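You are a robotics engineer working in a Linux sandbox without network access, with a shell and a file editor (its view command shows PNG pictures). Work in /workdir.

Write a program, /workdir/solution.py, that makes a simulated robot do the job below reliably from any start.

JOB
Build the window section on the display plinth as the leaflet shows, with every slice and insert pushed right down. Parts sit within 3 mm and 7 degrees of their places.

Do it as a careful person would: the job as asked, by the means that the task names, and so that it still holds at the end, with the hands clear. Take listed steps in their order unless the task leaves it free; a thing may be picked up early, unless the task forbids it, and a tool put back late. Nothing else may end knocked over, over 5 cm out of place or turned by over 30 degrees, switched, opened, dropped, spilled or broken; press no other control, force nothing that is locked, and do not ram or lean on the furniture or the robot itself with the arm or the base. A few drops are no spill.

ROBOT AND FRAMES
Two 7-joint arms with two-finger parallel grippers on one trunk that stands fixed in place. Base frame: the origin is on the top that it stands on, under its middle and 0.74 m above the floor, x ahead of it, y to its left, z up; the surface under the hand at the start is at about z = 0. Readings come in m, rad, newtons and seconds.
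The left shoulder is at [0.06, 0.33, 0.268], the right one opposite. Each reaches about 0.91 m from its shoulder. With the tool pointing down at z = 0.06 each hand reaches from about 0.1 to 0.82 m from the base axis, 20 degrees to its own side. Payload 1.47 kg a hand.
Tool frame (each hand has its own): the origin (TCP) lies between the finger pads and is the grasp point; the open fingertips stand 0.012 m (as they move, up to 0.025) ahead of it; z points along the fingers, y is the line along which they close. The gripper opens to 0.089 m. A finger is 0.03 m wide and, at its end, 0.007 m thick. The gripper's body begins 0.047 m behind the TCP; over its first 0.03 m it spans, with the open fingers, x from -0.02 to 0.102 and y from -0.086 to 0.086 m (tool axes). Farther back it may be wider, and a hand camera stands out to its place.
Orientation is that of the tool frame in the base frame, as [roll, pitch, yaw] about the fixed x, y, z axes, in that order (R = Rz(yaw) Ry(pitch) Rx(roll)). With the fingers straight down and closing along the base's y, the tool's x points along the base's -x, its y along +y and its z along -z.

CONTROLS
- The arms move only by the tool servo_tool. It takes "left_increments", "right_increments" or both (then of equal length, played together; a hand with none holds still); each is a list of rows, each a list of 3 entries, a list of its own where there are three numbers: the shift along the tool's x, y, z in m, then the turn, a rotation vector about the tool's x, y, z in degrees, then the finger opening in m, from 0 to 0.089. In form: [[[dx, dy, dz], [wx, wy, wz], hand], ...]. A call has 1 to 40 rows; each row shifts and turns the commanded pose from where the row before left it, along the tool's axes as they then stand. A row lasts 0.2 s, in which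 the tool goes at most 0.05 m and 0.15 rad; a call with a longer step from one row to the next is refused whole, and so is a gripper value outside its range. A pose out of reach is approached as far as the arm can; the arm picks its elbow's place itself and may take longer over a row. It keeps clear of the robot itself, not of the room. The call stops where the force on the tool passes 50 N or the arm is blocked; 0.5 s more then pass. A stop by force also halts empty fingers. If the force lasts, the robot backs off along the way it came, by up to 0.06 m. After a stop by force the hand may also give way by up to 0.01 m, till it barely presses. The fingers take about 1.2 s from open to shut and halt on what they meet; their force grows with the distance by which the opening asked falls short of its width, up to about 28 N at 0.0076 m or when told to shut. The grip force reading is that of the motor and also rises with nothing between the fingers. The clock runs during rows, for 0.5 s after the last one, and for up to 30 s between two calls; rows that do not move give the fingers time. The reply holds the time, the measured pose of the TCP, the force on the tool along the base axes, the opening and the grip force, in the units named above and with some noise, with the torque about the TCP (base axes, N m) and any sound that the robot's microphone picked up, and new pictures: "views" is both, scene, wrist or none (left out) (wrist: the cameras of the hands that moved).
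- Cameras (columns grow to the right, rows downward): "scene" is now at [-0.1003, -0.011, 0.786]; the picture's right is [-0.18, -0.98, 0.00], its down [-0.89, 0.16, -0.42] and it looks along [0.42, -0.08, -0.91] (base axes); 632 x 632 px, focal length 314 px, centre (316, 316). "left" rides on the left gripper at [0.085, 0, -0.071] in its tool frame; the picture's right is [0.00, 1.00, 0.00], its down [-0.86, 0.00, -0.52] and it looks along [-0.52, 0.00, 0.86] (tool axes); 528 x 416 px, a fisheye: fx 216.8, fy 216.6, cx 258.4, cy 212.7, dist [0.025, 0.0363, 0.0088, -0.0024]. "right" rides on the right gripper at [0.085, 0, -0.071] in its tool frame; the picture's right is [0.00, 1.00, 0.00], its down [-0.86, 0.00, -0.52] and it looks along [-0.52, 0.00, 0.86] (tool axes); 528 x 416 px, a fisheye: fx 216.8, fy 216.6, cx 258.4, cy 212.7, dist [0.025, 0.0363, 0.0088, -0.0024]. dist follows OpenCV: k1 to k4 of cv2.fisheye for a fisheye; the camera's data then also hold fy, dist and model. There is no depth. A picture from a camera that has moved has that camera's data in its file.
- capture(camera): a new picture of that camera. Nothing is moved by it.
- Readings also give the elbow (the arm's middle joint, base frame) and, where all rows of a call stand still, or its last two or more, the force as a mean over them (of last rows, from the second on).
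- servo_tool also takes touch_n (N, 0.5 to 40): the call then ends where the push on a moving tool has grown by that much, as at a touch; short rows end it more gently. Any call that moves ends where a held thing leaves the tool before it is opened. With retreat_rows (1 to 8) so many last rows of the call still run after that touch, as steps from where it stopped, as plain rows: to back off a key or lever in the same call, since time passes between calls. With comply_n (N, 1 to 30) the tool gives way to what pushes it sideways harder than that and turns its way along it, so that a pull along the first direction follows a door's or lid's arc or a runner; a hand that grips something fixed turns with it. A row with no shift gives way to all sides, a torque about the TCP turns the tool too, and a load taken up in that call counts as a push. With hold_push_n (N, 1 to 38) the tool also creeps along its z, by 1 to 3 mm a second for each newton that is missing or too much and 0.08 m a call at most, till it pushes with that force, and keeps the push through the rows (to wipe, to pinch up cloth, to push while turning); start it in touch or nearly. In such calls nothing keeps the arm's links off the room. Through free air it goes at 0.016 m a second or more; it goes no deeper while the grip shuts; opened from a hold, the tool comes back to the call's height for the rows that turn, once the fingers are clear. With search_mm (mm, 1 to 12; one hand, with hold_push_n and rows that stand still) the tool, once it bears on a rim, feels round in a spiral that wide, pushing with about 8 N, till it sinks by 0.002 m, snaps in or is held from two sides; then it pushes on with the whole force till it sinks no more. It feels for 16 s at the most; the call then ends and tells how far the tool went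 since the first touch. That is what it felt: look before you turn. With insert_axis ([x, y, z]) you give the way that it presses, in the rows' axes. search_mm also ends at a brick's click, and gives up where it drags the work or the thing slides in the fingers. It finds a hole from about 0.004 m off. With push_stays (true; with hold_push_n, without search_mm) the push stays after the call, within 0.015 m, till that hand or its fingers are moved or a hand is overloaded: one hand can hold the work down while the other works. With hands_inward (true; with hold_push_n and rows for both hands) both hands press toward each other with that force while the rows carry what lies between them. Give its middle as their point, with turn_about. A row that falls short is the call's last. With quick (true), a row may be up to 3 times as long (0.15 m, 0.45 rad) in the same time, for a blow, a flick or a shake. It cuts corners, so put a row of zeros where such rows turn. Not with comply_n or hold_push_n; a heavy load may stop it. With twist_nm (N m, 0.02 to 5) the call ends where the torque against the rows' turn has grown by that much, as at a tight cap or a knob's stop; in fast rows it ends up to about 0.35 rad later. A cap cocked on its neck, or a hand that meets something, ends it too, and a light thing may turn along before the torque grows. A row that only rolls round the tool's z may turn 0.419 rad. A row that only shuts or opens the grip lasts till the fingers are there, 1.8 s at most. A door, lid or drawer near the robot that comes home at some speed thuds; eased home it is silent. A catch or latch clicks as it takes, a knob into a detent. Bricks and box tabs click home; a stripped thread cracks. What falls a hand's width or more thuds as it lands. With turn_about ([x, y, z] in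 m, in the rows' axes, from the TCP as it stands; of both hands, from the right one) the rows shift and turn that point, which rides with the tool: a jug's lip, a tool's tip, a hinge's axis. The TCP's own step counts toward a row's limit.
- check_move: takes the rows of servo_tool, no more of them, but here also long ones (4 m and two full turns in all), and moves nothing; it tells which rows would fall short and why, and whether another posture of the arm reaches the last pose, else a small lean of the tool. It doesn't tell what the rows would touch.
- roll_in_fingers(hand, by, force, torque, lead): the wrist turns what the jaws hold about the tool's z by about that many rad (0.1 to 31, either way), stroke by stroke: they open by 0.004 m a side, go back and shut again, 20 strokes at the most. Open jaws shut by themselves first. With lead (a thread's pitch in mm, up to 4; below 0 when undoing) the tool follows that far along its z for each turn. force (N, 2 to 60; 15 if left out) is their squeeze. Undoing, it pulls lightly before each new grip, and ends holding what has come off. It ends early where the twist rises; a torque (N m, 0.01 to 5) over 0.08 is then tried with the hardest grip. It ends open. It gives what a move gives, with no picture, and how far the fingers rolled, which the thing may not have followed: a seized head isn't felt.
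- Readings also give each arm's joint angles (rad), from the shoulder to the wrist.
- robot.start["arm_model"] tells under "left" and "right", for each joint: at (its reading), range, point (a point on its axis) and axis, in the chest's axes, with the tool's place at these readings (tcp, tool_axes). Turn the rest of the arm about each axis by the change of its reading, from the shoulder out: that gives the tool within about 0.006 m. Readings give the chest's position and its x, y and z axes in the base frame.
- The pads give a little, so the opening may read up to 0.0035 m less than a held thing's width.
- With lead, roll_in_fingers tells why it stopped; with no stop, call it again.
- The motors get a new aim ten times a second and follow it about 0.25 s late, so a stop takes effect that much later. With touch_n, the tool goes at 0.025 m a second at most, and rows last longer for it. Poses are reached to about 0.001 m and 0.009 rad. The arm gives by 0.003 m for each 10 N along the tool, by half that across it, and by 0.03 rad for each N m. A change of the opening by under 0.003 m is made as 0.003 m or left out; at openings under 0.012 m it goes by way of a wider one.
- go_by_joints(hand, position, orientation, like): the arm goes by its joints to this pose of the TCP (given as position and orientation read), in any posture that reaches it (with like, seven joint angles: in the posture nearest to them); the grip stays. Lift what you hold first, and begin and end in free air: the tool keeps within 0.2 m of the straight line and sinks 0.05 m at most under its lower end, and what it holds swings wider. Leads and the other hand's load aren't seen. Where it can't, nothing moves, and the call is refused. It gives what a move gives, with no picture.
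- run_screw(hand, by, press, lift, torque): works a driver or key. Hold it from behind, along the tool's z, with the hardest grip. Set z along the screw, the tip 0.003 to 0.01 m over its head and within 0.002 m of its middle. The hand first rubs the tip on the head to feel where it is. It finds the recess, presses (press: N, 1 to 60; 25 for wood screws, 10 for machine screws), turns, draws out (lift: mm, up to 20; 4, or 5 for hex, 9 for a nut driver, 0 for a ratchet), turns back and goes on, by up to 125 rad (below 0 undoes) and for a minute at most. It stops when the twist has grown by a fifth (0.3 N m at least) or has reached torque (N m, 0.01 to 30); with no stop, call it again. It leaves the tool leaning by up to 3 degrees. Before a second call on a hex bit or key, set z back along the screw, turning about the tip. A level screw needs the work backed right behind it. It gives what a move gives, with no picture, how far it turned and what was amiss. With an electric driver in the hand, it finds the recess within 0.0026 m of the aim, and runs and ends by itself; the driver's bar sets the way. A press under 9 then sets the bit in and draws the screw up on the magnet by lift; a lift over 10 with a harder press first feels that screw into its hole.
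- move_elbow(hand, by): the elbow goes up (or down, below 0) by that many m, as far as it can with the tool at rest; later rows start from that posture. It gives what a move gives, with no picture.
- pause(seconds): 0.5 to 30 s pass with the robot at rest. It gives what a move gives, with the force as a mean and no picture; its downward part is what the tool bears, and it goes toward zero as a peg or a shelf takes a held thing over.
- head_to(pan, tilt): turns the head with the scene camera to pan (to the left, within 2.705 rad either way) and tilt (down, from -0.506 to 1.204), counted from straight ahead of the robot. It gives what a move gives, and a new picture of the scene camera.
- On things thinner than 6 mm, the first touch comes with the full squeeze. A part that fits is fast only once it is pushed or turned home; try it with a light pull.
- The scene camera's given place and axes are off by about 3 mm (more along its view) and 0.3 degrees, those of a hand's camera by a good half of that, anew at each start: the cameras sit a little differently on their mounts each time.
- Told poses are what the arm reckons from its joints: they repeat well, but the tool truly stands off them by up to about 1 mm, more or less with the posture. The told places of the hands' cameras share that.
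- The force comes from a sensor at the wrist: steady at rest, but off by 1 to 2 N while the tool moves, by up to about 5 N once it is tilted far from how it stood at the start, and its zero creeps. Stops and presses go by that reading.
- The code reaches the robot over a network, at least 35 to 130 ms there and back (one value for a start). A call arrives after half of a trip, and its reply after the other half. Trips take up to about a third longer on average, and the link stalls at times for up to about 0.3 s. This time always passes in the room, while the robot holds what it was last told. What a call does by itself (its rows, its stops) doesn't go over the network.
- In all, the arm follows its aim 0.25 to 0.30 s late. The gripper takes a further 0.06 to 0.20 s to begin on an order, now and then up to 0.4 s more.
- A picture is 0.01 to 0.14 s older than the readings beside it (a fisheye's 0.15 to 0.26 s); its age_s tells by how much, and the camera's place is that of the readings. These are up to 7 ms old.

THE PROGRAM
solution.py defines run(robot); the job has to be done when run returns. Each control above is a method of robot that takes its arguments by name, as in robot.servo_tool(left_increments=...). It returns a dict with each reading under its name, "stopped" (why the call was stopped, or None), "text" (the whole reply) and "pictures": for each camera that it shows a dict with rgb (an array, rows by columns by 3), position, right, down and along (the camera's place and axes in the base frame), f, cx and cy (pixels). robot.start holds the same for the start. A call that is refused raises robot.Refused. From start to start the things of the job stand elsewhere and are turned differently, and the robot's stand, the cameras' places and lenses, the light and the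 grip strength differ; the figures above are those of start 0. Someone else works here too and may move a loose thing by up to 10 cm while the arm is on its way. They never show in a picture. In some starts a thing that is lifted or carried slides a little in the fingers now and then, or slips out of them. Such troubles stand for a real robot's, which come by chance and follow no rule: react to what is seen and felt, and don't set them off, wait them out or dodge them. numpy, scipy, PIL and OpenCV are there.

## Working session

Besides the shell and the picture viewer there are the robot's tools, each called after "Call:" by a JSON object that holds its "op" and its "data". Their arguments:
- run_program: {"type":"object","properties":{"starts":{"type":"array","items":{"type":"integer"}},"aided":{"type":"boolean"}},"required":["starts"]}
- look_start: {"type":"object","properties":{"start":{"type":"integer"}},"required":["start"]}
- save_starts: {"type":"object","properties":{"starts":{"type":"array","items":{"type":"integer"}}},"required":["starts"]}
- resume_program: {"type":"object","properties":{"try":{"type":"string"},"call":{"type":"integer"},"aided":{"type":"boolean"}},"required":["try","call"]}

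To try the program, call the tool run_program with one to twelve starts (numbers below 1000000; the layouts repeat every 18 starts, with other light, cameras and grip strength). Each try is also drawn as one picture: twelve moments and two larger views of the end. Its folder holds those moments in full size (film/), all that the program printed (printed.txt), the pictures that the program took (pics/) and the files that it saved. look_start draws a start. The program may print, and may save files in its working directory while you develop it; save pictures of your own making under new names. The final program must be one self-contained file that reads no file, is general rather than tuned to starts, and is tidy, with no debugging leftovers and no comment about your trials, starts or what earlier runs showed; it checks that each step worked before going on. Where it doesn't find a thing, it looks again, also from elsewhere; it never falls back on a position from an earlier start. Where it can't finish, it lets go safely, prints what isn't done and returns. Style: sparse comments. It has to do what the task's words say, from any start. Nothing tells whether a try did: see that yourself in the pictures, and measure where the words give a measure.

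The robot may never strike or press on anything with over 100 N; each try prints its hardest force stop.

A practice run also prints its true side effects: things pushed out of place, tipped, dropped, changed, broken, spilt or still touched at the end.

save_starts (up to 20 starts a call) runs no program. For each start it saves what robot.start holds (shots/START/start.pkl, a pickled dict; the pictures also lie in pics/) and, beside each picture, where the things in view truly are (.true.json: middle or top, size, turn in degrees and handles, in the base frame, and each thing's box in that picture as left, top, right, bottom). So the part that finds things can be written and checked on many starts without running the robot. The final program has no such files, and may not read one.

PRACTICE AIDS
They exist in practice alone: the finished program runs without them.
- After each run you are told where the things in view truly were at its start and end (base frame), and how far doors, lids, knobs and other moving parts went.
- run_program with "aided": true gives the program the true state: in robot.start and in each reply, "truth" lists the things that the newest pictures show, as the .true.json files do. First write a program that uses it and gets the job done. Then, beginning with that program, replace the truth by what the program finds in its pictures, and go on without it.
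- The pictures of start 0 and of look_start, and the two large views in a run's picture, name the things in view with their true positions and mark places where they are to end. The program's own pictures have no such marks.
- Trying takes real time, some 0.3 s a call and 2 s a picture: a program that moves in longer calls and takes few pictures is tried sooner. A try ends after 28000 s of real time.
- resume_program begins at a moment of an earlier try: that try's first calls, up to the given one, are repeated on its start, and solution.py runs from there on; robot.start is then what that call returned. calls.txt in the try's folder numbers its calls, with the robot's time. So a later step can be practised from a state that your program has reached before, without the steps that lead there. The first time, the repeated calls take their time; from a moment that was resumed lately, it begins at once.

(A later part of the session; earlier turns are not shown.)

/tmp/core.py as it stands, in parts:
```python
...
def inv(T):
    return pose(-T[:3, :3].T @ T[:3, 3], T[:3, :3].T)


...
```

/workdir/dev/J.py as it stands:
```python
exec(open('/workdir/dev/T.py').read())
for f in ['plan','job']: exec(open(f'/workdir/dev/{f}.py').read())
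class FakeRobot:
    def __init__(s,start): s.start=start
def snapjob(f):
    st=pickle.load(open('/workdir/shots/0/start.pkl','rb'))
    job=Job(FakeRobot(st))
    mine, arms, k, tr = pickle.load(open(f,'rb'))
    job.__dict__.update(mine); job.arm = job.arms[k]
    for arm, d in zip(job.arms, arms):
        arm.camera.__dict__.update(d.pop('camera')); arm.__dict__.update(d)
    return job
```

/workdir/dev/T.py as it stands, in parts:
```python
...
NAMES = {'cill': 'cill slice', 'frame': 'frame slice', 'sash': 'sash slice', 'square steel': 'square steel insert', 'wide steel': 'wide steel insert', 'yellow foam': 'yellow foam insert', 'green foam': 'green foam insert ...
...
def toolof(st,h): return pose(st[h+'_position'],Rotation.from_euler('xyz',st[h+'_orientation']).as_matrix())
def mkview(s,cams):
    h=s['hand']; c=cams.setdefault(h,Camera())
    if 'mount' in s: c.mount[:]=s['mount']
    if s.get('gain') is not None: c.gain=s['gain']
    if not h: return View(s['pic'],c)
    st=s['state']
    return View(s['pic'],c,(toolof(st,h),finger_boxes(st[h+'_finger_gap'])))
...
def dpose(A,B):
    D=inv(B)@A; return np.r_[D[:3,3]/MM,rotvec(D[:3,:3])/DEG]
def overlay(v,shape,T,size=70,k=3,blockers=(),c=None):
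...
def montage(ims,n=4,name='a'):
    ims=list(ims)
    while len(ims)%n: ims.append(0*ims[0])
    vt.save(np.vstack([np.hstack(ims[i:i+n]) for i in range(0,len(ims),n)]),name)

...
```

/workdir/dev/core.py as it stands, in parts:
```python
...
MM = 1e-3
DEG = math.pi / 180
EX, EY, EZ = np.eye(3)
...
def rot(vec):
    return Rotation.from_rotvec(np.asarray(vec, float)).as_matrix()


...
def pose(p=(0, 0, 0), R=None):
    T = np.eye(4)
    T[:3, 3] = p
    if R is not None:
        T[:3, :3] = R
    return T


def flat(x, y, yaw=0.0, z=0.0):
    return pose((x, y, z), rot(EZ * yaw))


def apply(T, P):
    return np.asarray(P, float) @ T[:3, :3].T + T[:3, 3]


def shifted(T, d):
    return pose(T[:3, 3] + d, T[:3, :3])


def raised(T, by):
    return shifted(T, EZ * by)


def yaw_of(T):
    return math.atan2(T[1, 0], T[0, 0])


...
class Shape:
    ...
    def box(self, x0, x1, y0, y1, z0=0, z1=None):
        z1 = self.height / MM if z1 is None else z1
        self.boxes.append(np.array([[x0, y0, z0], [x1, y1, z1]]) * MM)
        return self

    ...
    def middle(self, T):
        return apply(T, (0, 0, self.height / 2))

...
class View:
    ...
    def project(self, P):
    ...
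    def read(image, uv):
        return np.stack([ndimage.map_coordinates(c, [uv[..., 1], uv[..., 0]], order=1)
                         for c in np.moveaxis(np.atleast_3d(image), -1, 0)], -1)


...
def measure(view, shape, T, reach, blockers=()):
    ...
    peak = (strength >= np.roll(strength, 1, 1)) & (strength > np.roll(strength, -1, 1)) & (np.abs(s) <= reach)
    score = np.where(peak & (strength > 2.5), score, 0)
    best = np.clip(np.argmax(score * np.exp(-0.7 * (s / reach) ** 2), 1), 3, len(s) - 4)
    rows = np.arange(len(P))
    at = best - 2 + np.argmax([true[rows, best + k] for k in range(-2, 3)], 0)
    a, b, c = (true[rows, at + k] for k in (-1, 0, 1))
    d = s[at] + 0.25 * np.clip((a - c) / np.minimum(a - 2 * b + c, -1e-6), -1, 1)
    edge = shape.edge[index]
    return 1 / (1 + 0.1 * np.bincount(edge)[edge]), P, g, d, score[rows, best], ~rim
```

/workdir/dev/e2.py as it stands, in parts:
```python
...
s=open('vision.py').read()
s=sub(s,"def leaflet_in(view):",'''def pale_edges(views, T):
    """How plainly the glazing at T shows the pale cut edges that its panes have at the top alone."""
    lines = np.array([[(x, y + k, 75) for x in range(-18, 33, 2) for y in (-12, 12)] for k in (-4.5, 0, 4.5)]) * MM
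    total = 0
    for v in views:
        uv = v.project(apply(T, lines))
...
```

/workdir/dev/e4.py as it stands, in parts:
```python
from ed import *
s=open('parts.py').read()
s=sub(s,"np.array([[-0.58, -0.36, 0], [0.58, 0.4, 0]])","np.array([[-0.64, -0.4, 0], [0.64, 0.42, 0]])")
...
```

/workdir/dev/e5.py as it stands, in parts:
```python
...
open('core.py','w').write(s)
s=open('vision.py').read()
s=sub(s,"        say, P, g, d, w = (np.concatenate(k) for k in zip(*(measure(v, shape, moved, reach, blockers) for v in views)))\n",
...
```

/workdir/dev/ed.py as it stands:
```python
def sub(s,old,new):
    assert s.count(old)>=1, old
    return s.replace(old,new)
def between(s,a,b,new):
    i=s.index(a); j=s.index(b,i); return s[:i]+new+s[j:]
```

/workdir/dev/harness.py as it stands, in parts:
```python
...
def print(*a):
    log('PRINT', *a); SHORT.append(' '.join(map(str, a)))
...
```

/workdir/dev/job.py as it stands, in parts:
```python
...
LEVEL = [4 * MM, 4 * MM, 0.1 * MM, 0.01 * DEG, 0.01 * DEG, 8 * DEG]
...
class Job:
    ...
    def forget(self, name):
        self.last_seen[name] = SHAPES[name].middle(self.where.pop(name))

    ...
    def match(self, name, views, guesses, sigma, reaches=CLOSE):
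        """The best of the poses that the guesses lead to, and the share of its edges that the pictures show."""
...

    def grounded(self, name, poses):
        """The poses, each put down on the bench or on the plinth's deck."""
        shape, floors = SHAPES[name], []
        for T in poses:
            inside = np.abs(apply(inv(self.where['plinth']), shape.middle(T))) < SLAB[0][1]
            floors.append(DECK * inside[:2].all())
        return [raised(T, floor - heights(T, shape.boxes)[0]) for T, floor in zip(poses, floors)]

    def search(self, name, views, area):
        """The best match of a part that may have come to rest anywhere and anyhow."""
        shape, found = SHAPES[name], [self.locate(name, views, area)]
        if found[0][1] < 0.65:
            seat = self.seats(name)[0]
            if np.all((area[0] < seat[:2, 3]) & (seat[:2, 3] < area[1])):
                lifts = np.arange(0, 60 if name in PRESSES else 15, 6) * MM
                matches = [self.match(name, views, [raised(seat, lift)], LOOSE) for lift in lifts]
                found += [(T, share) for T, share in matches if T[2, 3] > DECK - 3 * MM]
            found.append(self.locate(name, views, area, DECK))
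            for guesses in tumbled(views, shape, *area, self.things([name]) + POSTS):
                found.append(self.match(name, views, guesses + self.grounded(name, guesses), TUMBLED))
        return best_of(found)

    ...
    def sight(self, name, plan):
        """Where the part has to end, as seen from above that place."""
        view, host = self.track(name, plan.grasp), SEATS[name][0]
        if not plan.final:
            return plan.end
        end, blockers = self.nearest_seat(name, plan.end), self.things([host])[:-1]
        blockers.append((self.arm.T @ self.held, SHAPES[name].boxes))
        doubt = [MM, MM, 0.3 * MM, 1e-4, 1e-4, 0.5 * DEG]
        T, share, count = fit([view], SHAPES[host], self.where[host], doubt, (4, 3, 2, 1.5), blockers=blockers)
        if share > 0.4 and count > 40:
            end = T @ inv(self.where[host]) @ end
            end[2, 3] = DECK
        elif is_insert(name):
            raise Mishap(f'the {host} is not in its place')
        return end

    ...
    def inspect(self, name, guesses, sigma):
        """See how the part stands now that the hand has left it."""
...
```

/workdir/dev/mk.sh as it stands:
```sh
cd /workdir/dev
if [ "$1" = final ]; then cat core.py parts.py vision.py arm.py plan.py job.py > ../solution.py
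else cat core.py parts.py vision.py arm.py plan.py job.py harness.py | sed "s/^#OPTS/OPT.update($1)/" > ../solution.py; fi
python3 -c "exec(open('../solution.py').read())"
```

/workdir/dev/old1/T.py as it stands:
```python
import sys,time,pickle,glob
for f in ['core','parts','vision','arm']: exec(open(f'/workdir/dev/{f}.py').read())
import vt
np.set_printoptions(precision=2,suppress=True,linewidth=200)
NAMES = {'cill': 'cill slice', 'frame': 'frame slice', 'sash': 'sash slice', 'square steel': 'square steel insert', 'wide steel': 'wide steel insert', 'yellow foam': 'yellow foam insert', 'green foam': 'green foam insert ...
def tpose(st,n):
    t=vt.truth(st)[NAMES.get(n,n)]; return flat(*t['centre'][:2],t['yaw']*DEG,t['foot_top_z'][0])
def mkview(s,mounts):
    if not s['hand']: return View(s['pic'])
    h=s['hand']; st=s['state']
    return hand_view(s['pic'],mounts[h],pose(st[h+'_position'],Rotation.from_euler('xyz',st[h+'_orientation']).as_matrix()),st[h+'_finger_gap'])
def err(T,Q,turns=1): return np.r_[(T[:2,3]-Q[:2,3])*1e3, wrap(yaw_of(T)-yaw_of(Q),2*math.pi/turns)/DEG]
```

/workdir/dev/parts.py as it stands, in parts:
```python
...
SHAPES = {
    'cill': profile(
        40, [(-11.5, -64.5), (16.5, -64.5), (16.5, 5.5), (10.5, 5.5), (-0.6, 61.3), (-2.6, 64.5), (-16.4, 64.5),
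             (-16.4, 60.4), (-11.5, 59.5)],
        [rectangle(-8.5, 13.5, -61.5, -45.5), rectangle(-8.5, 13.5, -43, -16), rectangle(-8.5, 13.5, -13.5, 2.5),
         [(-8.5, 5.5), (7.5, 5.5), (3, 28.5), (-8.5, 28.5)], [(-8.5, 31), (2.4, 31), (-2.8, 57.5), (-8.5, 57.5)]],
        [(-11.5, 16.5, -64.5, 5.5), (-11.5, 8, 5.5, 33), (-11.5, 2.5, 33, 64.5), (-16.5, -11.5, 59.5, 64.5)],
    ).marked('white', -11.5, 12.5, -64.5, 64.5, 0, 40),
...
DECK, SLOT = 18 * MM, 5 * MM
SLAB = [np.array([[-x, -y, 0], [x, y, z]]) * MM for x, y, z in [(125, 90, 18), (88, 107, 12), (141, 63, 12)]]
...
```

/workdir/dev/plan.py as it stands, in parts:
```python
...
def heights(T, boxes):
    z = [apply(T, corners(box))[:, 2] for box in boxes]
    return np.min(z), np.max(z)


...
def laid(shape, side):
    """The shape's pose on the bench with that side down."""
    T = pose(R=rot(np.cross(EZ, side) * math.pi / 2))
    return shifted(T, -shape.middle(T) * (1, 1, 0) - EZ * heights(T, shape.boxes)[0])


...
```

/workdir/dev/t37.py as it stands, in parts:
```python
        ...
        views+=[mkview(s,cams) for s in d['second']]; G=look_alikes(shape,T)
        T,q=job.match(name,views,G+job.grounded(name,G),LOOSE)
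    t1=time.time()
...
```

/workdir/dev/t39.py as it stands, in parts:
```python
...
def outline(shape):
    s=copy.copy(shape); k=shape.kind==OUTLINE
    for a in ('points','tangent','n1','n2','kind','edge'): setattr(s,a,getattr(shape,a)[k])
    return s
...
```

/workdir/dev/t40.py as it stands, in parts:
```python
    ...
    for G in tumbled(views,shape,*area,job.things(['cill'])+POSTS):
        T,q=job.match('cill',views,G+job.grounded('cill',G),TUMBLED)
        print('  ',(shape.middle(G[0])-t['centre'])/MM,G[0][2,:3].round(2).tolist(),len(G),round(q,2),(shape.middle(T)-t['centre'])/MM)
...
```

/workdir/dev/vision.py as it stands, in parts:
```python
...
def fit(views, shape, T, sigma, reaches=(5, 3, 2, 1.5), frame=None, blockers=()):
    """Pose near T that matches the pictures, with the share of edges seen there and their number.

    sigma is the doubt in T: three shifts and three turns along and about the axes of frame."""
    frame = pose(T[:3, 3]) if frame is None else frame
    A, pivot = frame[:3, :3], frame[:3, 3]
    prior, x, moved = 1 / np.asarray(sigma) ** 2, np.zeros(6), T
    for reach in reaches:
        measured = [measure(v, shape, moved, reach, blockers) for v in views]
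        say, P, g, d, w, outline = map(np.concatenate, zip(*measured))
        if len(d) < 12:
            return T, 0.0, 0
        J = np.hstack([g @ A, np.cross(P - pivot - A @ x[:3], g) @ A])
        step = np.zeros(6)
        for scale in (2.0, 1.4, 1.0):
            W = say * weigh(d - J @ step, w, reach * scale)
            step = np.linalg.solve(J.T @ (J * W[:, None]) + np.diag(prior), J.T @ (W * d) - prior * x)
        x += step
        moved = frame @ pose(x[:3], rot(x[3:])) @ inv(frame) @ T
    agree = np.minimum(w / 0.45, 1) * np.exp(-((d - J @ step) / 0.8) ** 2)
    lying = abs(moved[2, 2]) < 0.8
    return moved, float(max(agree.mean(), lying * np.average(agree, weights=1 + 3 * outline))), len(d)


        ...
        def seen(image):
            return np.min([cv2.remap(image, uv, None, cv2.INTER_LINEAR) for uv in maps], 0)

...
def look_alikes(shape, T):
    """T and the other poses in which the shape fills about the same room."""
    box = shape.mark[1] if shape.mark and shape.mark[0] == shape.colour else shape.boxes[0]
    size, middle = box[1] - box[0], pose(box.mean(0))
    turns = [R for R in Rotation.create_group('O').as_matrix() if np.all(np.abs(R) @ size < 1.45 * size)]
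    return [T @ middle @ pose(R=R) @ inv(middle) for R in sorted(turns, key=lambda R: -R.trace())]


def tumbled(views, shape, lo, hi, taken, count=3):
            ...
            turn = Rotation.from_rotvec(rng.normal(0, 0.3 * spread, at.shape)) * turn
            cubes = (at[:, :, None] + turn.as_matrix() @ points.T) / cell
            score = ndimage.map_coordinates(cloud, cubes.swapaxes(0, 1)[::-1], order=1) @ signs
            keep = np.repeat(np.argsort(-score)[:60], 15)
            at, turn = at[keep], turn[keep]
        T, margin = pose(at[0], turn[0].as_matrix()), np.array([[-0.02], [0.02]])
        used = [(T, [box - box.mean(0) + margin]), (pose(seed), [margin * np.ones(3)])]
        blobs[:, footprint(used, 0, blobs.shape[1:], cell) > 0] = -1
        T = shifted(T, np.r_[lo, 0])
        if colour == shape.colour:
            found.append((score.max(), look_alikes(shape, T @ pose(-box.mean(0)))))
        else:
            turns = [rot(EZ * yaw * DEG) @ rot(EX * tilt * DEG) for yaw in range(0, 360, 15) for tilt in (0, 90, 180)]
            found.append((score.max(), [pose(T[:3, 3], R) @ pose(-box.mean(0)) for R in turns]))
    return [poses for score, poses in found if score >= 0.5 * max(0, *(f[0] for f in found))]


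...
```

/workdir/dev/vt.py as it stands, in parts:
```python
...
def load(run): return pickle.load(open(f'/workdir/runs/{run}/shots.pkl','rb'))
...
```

View /workdir/v/a.png

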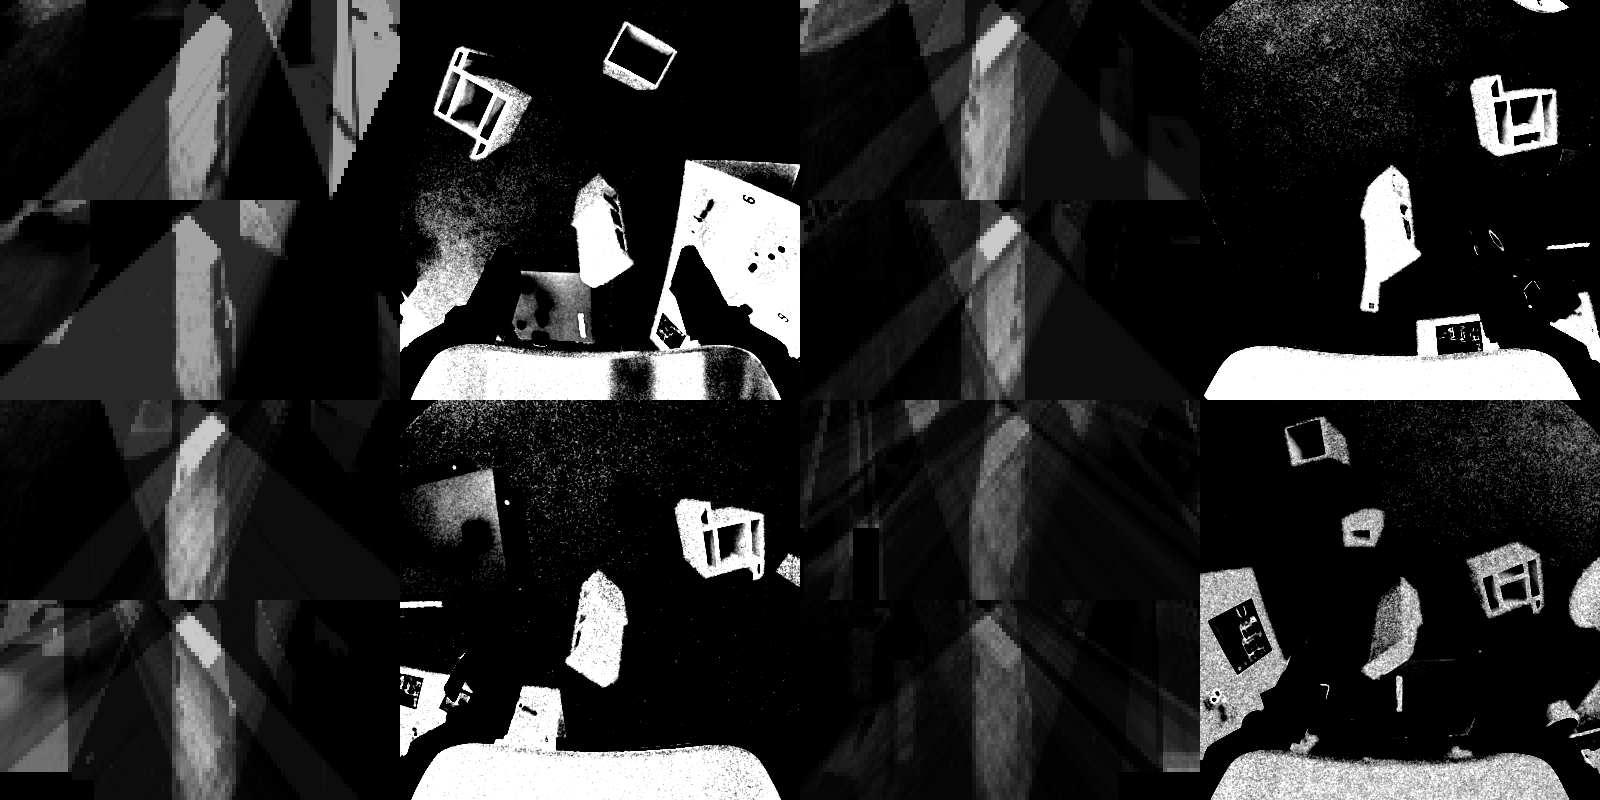

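```bash
cd /workdir/dev; cat > t41.py <<'E'
exec(open('J.py').read())
job=Job(FakeRobot(pickle.load(open('/workdir/shots/0/start.pkl','rb'))))
ims=[]
for run in ['038_start49','038_start55','038_start61']:
    A=pickle.load(open(f'../runs/{run}/shots.pkl','rb'))
    k=max(i for i,s in enumerate(A) if 'lower' in s['tag'])
    S=[s for s in A[k+1:k+5] if 'around' in s['tag'] and 'cill' not in s['where']]
    t=S[-1]['truth'][NAMES['cill']]; cams={}; views=[mkview(s,cams) for s in S]; job.where=dict(S[0]['where'])
    shape=SHAPES['cill']; T0=toolof(A[k]['state'],A[k]['hand'])@A[k]['held']
    T,q=job.match('cill',views,[T0],LEVEL); print(q,dpose(T,T0),(shape.middle(T)-t['centre'])/MM,T[2,:3].round(3).tolist())
    for v in views: ims.append(overlay(v,shape,T,size=70,k=3,c=v.project(apply(T,(0,15*MM,0.02)))))
montage(ims)
E
python3 t41.py
```

```text
0.5395623641573382 [ 7.7  0.1  0.8  0.   0.3 -0. ] [ 0.1 -0.1 -1.9] [0.004, 1.0, -0.001]
0.44035791789585926 [ 2.9 -0.1 -1.   0.   1.5 -0. ] [-0.8  0.6  0.3] [0.02, 1.0, 0.0]
0.42687581755886345 [ 0.8  0.1  0.1 -0.  -0.4 -0. ] [ 0.1  0.1 -2.6] [0.005, 1.0, 0.003]
```

View /workdir/v/a.png

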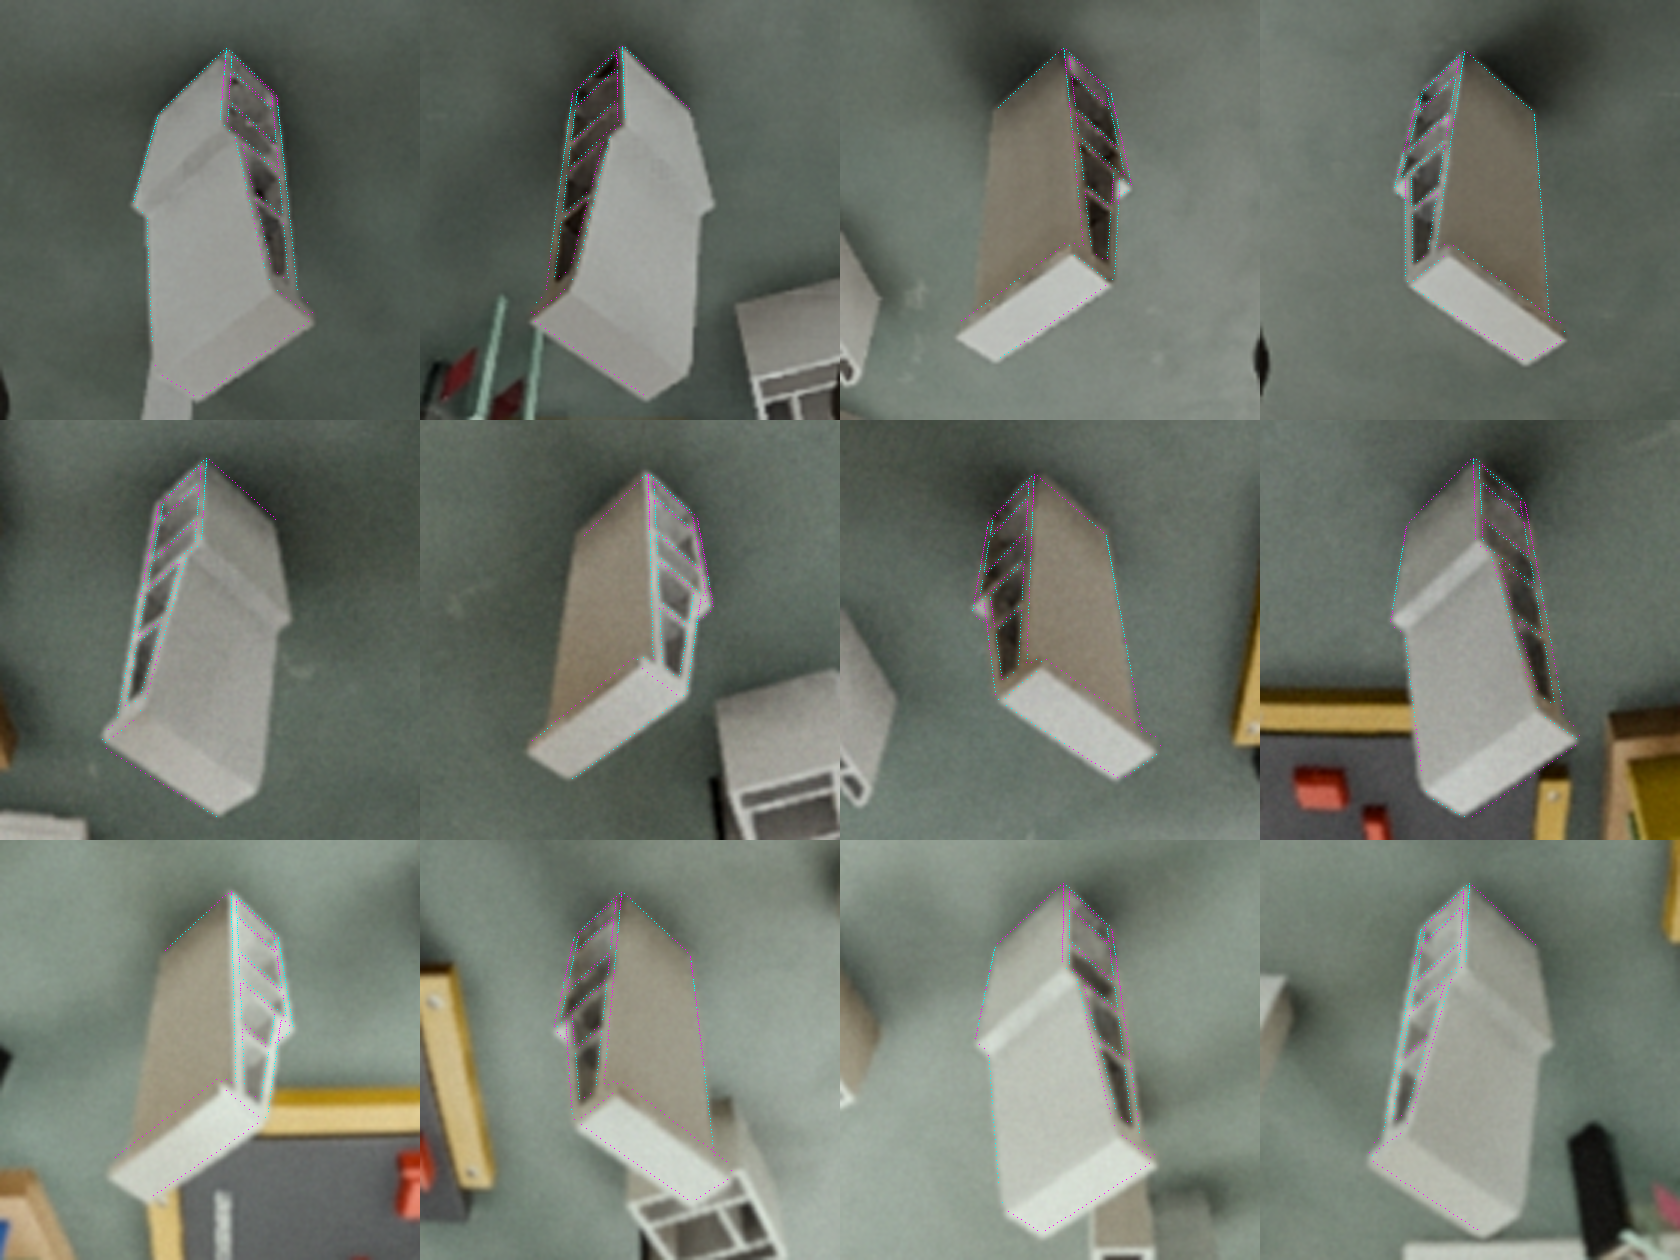

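```bash
cd /workdir/dev; python3 - <<'E'
from ed import *
s=open('parts.py').read()
s=sub(s,"[(-11.5, 16.5, -64.5, 5.5), (-11.5, 8, 5.5, 33), (-11.5, 2.5, 33, 64.5), (-16.5, -11.5, 59.5, 64.5)],",
"[(-11.5, 16.5, -64.5, 5.5), (-11.5, 8, 5.5, 24), (-11.5, 4.2, 24, 43), (-11.5, 0.5, 43, 62),\n         (-16.5, -2.6, 60, 64.5)],")
open('parts.py','w').write(s)
s=open('core.py').read()
s=sub(s,"""    and whether it is on the outline. The points of one edge err together, so they share their say.\"\"\"""","""    and how squarely it is seen. The points of one edge err together, so they share their say.\"\"\"""")
s=sub(s,"score[rows, best], ~rim","score[rows, best], np.where(rim, f1[index], 2.5)")
open('core.py','w').write(s)
s=open('vision.py').read()
s=sub(s,"say, P, g, d, w, outline =","say, P, g, d, w, plain =")
s=sub(s,"weights=1 + 3 * outline","weights=plain")
open('vision.py','w').write(s)
E
cat > t41.py <<'E'
exec(open('J.py').read())
job=Job(FakeRobot(pickle.load(open('/workdir/shots/0/start.pkl','rb'))))
ims=[]
for run in ['038_start52','038_start49','038_start55','038_start61']:
    A=pickle.load(open(f'../runs/{run}/shots.pkl','rb'))
    k=max(i for i,s in enumerate(A) if 'lower' in s['tag'])
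    S=[s for s in A[k+1:k+5] if 'around' in s['tag'] and 'cill' not in s['where']]
    t=S[-1]['truth'][NAMES['cill']]; cams={}; views=[mkview(s,cams) for s in S]; job.where=dict(S[0]['where'])
    shape=SHAPES['cill']; T0=toolof(A[k]['state'],A[k]['hand'])@A[k]['held']
    L=laid(shape,-EY); D=T0@inv(L); E=flat(D[0,3],D[1,3],yaw_of(D))@L
    T,q=job.match('cill',views,[E],LEVEL); print(q,dpose(T,T0),(shape.middle(T)-t['centre'])/MM,T[2,:3].round(3).tolist(),[round(job.match('cill',[v],[E],LEVEL)[1],2) for v in views])
    for v in views[:4]: ims.append(overlay(v,shape,T,size=70,k=3,c=v.project(apply(T,(0,15*MM,0.02)))))
montage(ims[2:])
E
python3 t41.py
```

```text
0.7231996763925177 [ 1.3  0.  -1.2  0.3  0.   0. ] [-1.1 -0.1 -0.5] [0.0, 1.0, -0.0] [0.74, 0.73]
0.7124221578670358 [ 7.4  1.5  0.8 -0.1  0.1 -0.2] [ 0.2  0.2 -0.5] [0.0, 1.0, 0.0] [0.8, 0.76, 0.61, 0.76]
0.6357881399789241 [ 2.5 -0.9 -0.9  0.   1.  -1.2] [-0.3  0.3 -0.5] [0.0, 1.0, 0.0] [0.82, 0.76, 0.7, 0.72]
0.6566286225390734 [ 0.4  2.3  0.1  0.2 -0.2 -0.3] [ 0.3 -0.2 -0.4] [-0.0, 1.0, -0.0] [0.7, 0.53, 0.79, 0.8]
```

View /workdir/v/a.png

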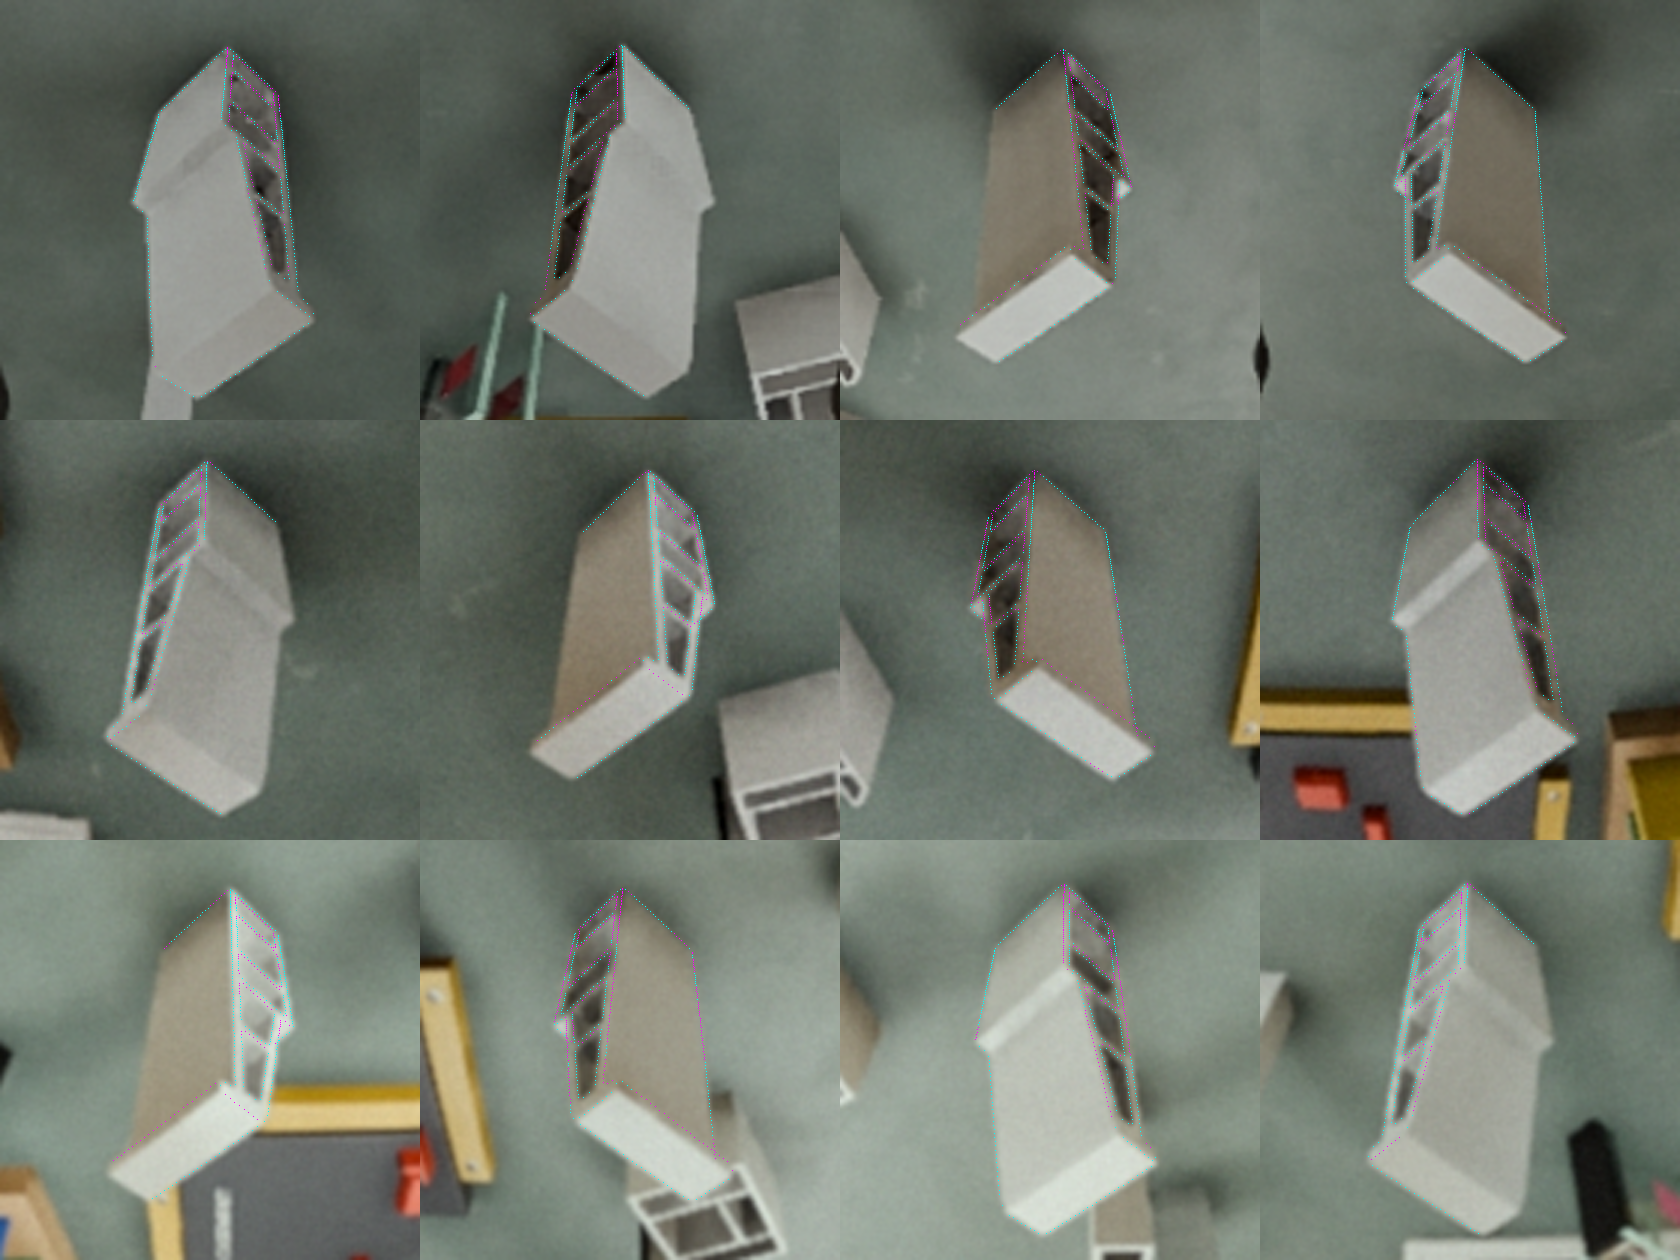

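```bash
cd /workdir/dev; python3 - <<'E'
from ed import *
s=open('vision.py').read()
s=between(s,"        T = shifted(T, np.r_[lo, 0])\n","    return [poses for score","""        middle, R = T[:3, 3] + np.r_[lo, 0], T[:3, :3]
        if colour != shape.colour:
            turns = [rot(EZ * yaw * DEG) @ rot(EX * tilt * DEG) for yaw in range(0, 360, 15) for tilt in (0, 90, 180)]
        else:
            yaws = range(0, 180 if abs(R[2, np.argmax(half)]) > 0.9 else 1, 20)
            turns = [rot(EZ * yaw * DEG) @ P[:3, :3] for yaw in yaws for P in look_alikes(shape, pose(R=R))]
        found.append((score.max(), [pose(middle, R) @ pose(-box.mean(0)) for R in turns]))
""")
open('vision.py','w').write(s)
s=open('job.py').read()
s=sub(s,"""        if not plan.final:
            self.forget(name)
        elif""","""        if not plan.final:
            self.inspect(name, [plan.end], LEVEL)
        elif""")
open('job.py','w').write(s)
E
time python3 t40.py;  (python3 t37.py > ../v/t37b.txt 2>&1 &)
```

```text
038_start52 known 0.7158786084920069
   [121.7  -1.2  15.5] [0.07, -1.0, 0.05] 36 0.4 [123.5   0.4  12.3]
   [123.  -19.   15.9] [0.07, -1.0, -0.03] 36 0.56 [127.6 -19.4   4.5]
   [-7.4 -7.9  0.4] [-0.0, 1.0, -0.05] 36 0.43 [-9.8 -6.  -1.2]
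038_start49 known 0.5480737166403442
   [-3.1  0.6  0. ] [0.1, 1.0, -0.01] 36 0.71 [ 0.2  0.2 -0.5]
   [-82.6  84.7  12.2] [-0.05, 0.93, -0.37] 36 0.23 [-83.1  85.6   9.9]
038_start55 known 0.4399447865032761
   [ 0.8 -4.2 -0.2] [-0.01, 1.0, 0.04] 36 0.63 [-0.3  0.3 -0.6]
   [139.9 -99.4  15.1] [-0.08, -1.0, 0.03] 36 0.25 [ 142.5 -104.5   16.6]
038_start61 known 0.42715208091736206
   [-4.6 -0.   1.3] [-0.18, 0.98, -0.1] 36 0.23 [-2.9 -1.1  1. ]
   [138.8  67.6  67.7] [-1.0, -0.06, -0.04] 4 0.21 [143.2  75.2 -41.4]
   [-49.4  -6.6  46.8] [0.18, -0.06, 0.98] 4 0.1 [-50.5  -6.9 -36.1]
real	1m30.856s
user	1m30.196s
sys	0m0.324s
```

```bash
cd /workdir/dev; python3 - <<'E'
from ed import *
s=open('job.py').read()
s=between(s,"    def grounded(self, name, poses):","    def search(","""    def grounded(self, name, T):
        \"\"\"T put down on the bench or on the plinth's deck, and squarely where it is nearly so.\"\"\"
        shape, middle = SHAPES[name], SHAPES[name].middle(T)
        up = max([*T[:3, :3].T, *-T[:3, :3].T], key=lambda axis: axis[2])
        T = pose(middle, rot(np.cross(up, EZ) * (up[2] > 0.97))) @ pose(-middle) @ T
        inside = np.abs(apply(inv(self.where['plinth']), middle)) < SLAB[0][1]
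        return raised(T, DECK * inside[:2].all() - heights(T, shape.boxes)[0])

""")
s=sub(s,"guesses + self.grounded(name, guesses)","guesses + [self.grounded(name, T) for T in guesses]")
open('job.py','w').write(s)
for f in ['t40.py','t37.py']:
    s=open(f).read()
    s=s.replace("G+job.grounded('cill',G)","G+[job.grounded('cill',g) for g in G]").replace("G+job.grounded(name,G)","G+[job.grounded(name,g) for g in G]")
    open(f,'w').write(s)
E
pkill -f t37.py; (python3 t37.py > ../v/t37b.txt 2>&1 &); time python3 t40.py
```

```text
038_start52 known 0.7158786084920069
   [121.7  -1.2  15.5] [0.07, -1.0, 0.05] 36 0.4 [123.5   0.4  12.3]
   [123.  -19.   15.9] [0.07, -1.0, -0.03] 36 0.56 [127.6 -19.4   4.5]
   [-7.4 -7.9  0.4] [-0.0, 1.0, -0.05] 36 0.43 [-9.8 -6.  -1.2]
038_start49 known 0.5480737166403442
   [-3.1  0.6  0. ] [0.1, 1.0, -0.01] 36 0.72 [ 0.2  0.2 -0.5]
   [-82.6  84.7  12.2] [-0.05, 0.93, -0.37] 36 0.23 [-83.1  85.6   9.9]
038_start55 known 0.4399447865032761
   [ 0.8 -4.2 -0.2] [-0.01, 1.0, 0.04] 36 0.63 [-0.3  0.3 -0.6]
   [139.9 -99.4  15.1] [-0.08, -1.0, 0.03] 36 0.27 [139.4 -99.8   1.9]
038_start61 known 0.42715208091736206
   [-4.6 -0.   1.3] [-0.18, 0.98, -0.1] 36 0.67 [ 0.3 -0.2 -0.2]
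   [138.8  67.6  67.7] [-1.0, -0.06, -0.04] 4 0.2 [140.5  67.7 -38.3]
   [-49.4  -6.6  46.8] [0.18, -0.06, 0.98] 4 0.09 [-54.4 -10.6 -41.7]
real	1m25.914s
user	1m24.929s
sys	0m0.353s
```

```bash
cd /workdir/dev; sh mk.sh "slips={'cill':1,'frame':1,'sash':1},last='sash'"; echo ok
```

```text
ok
```

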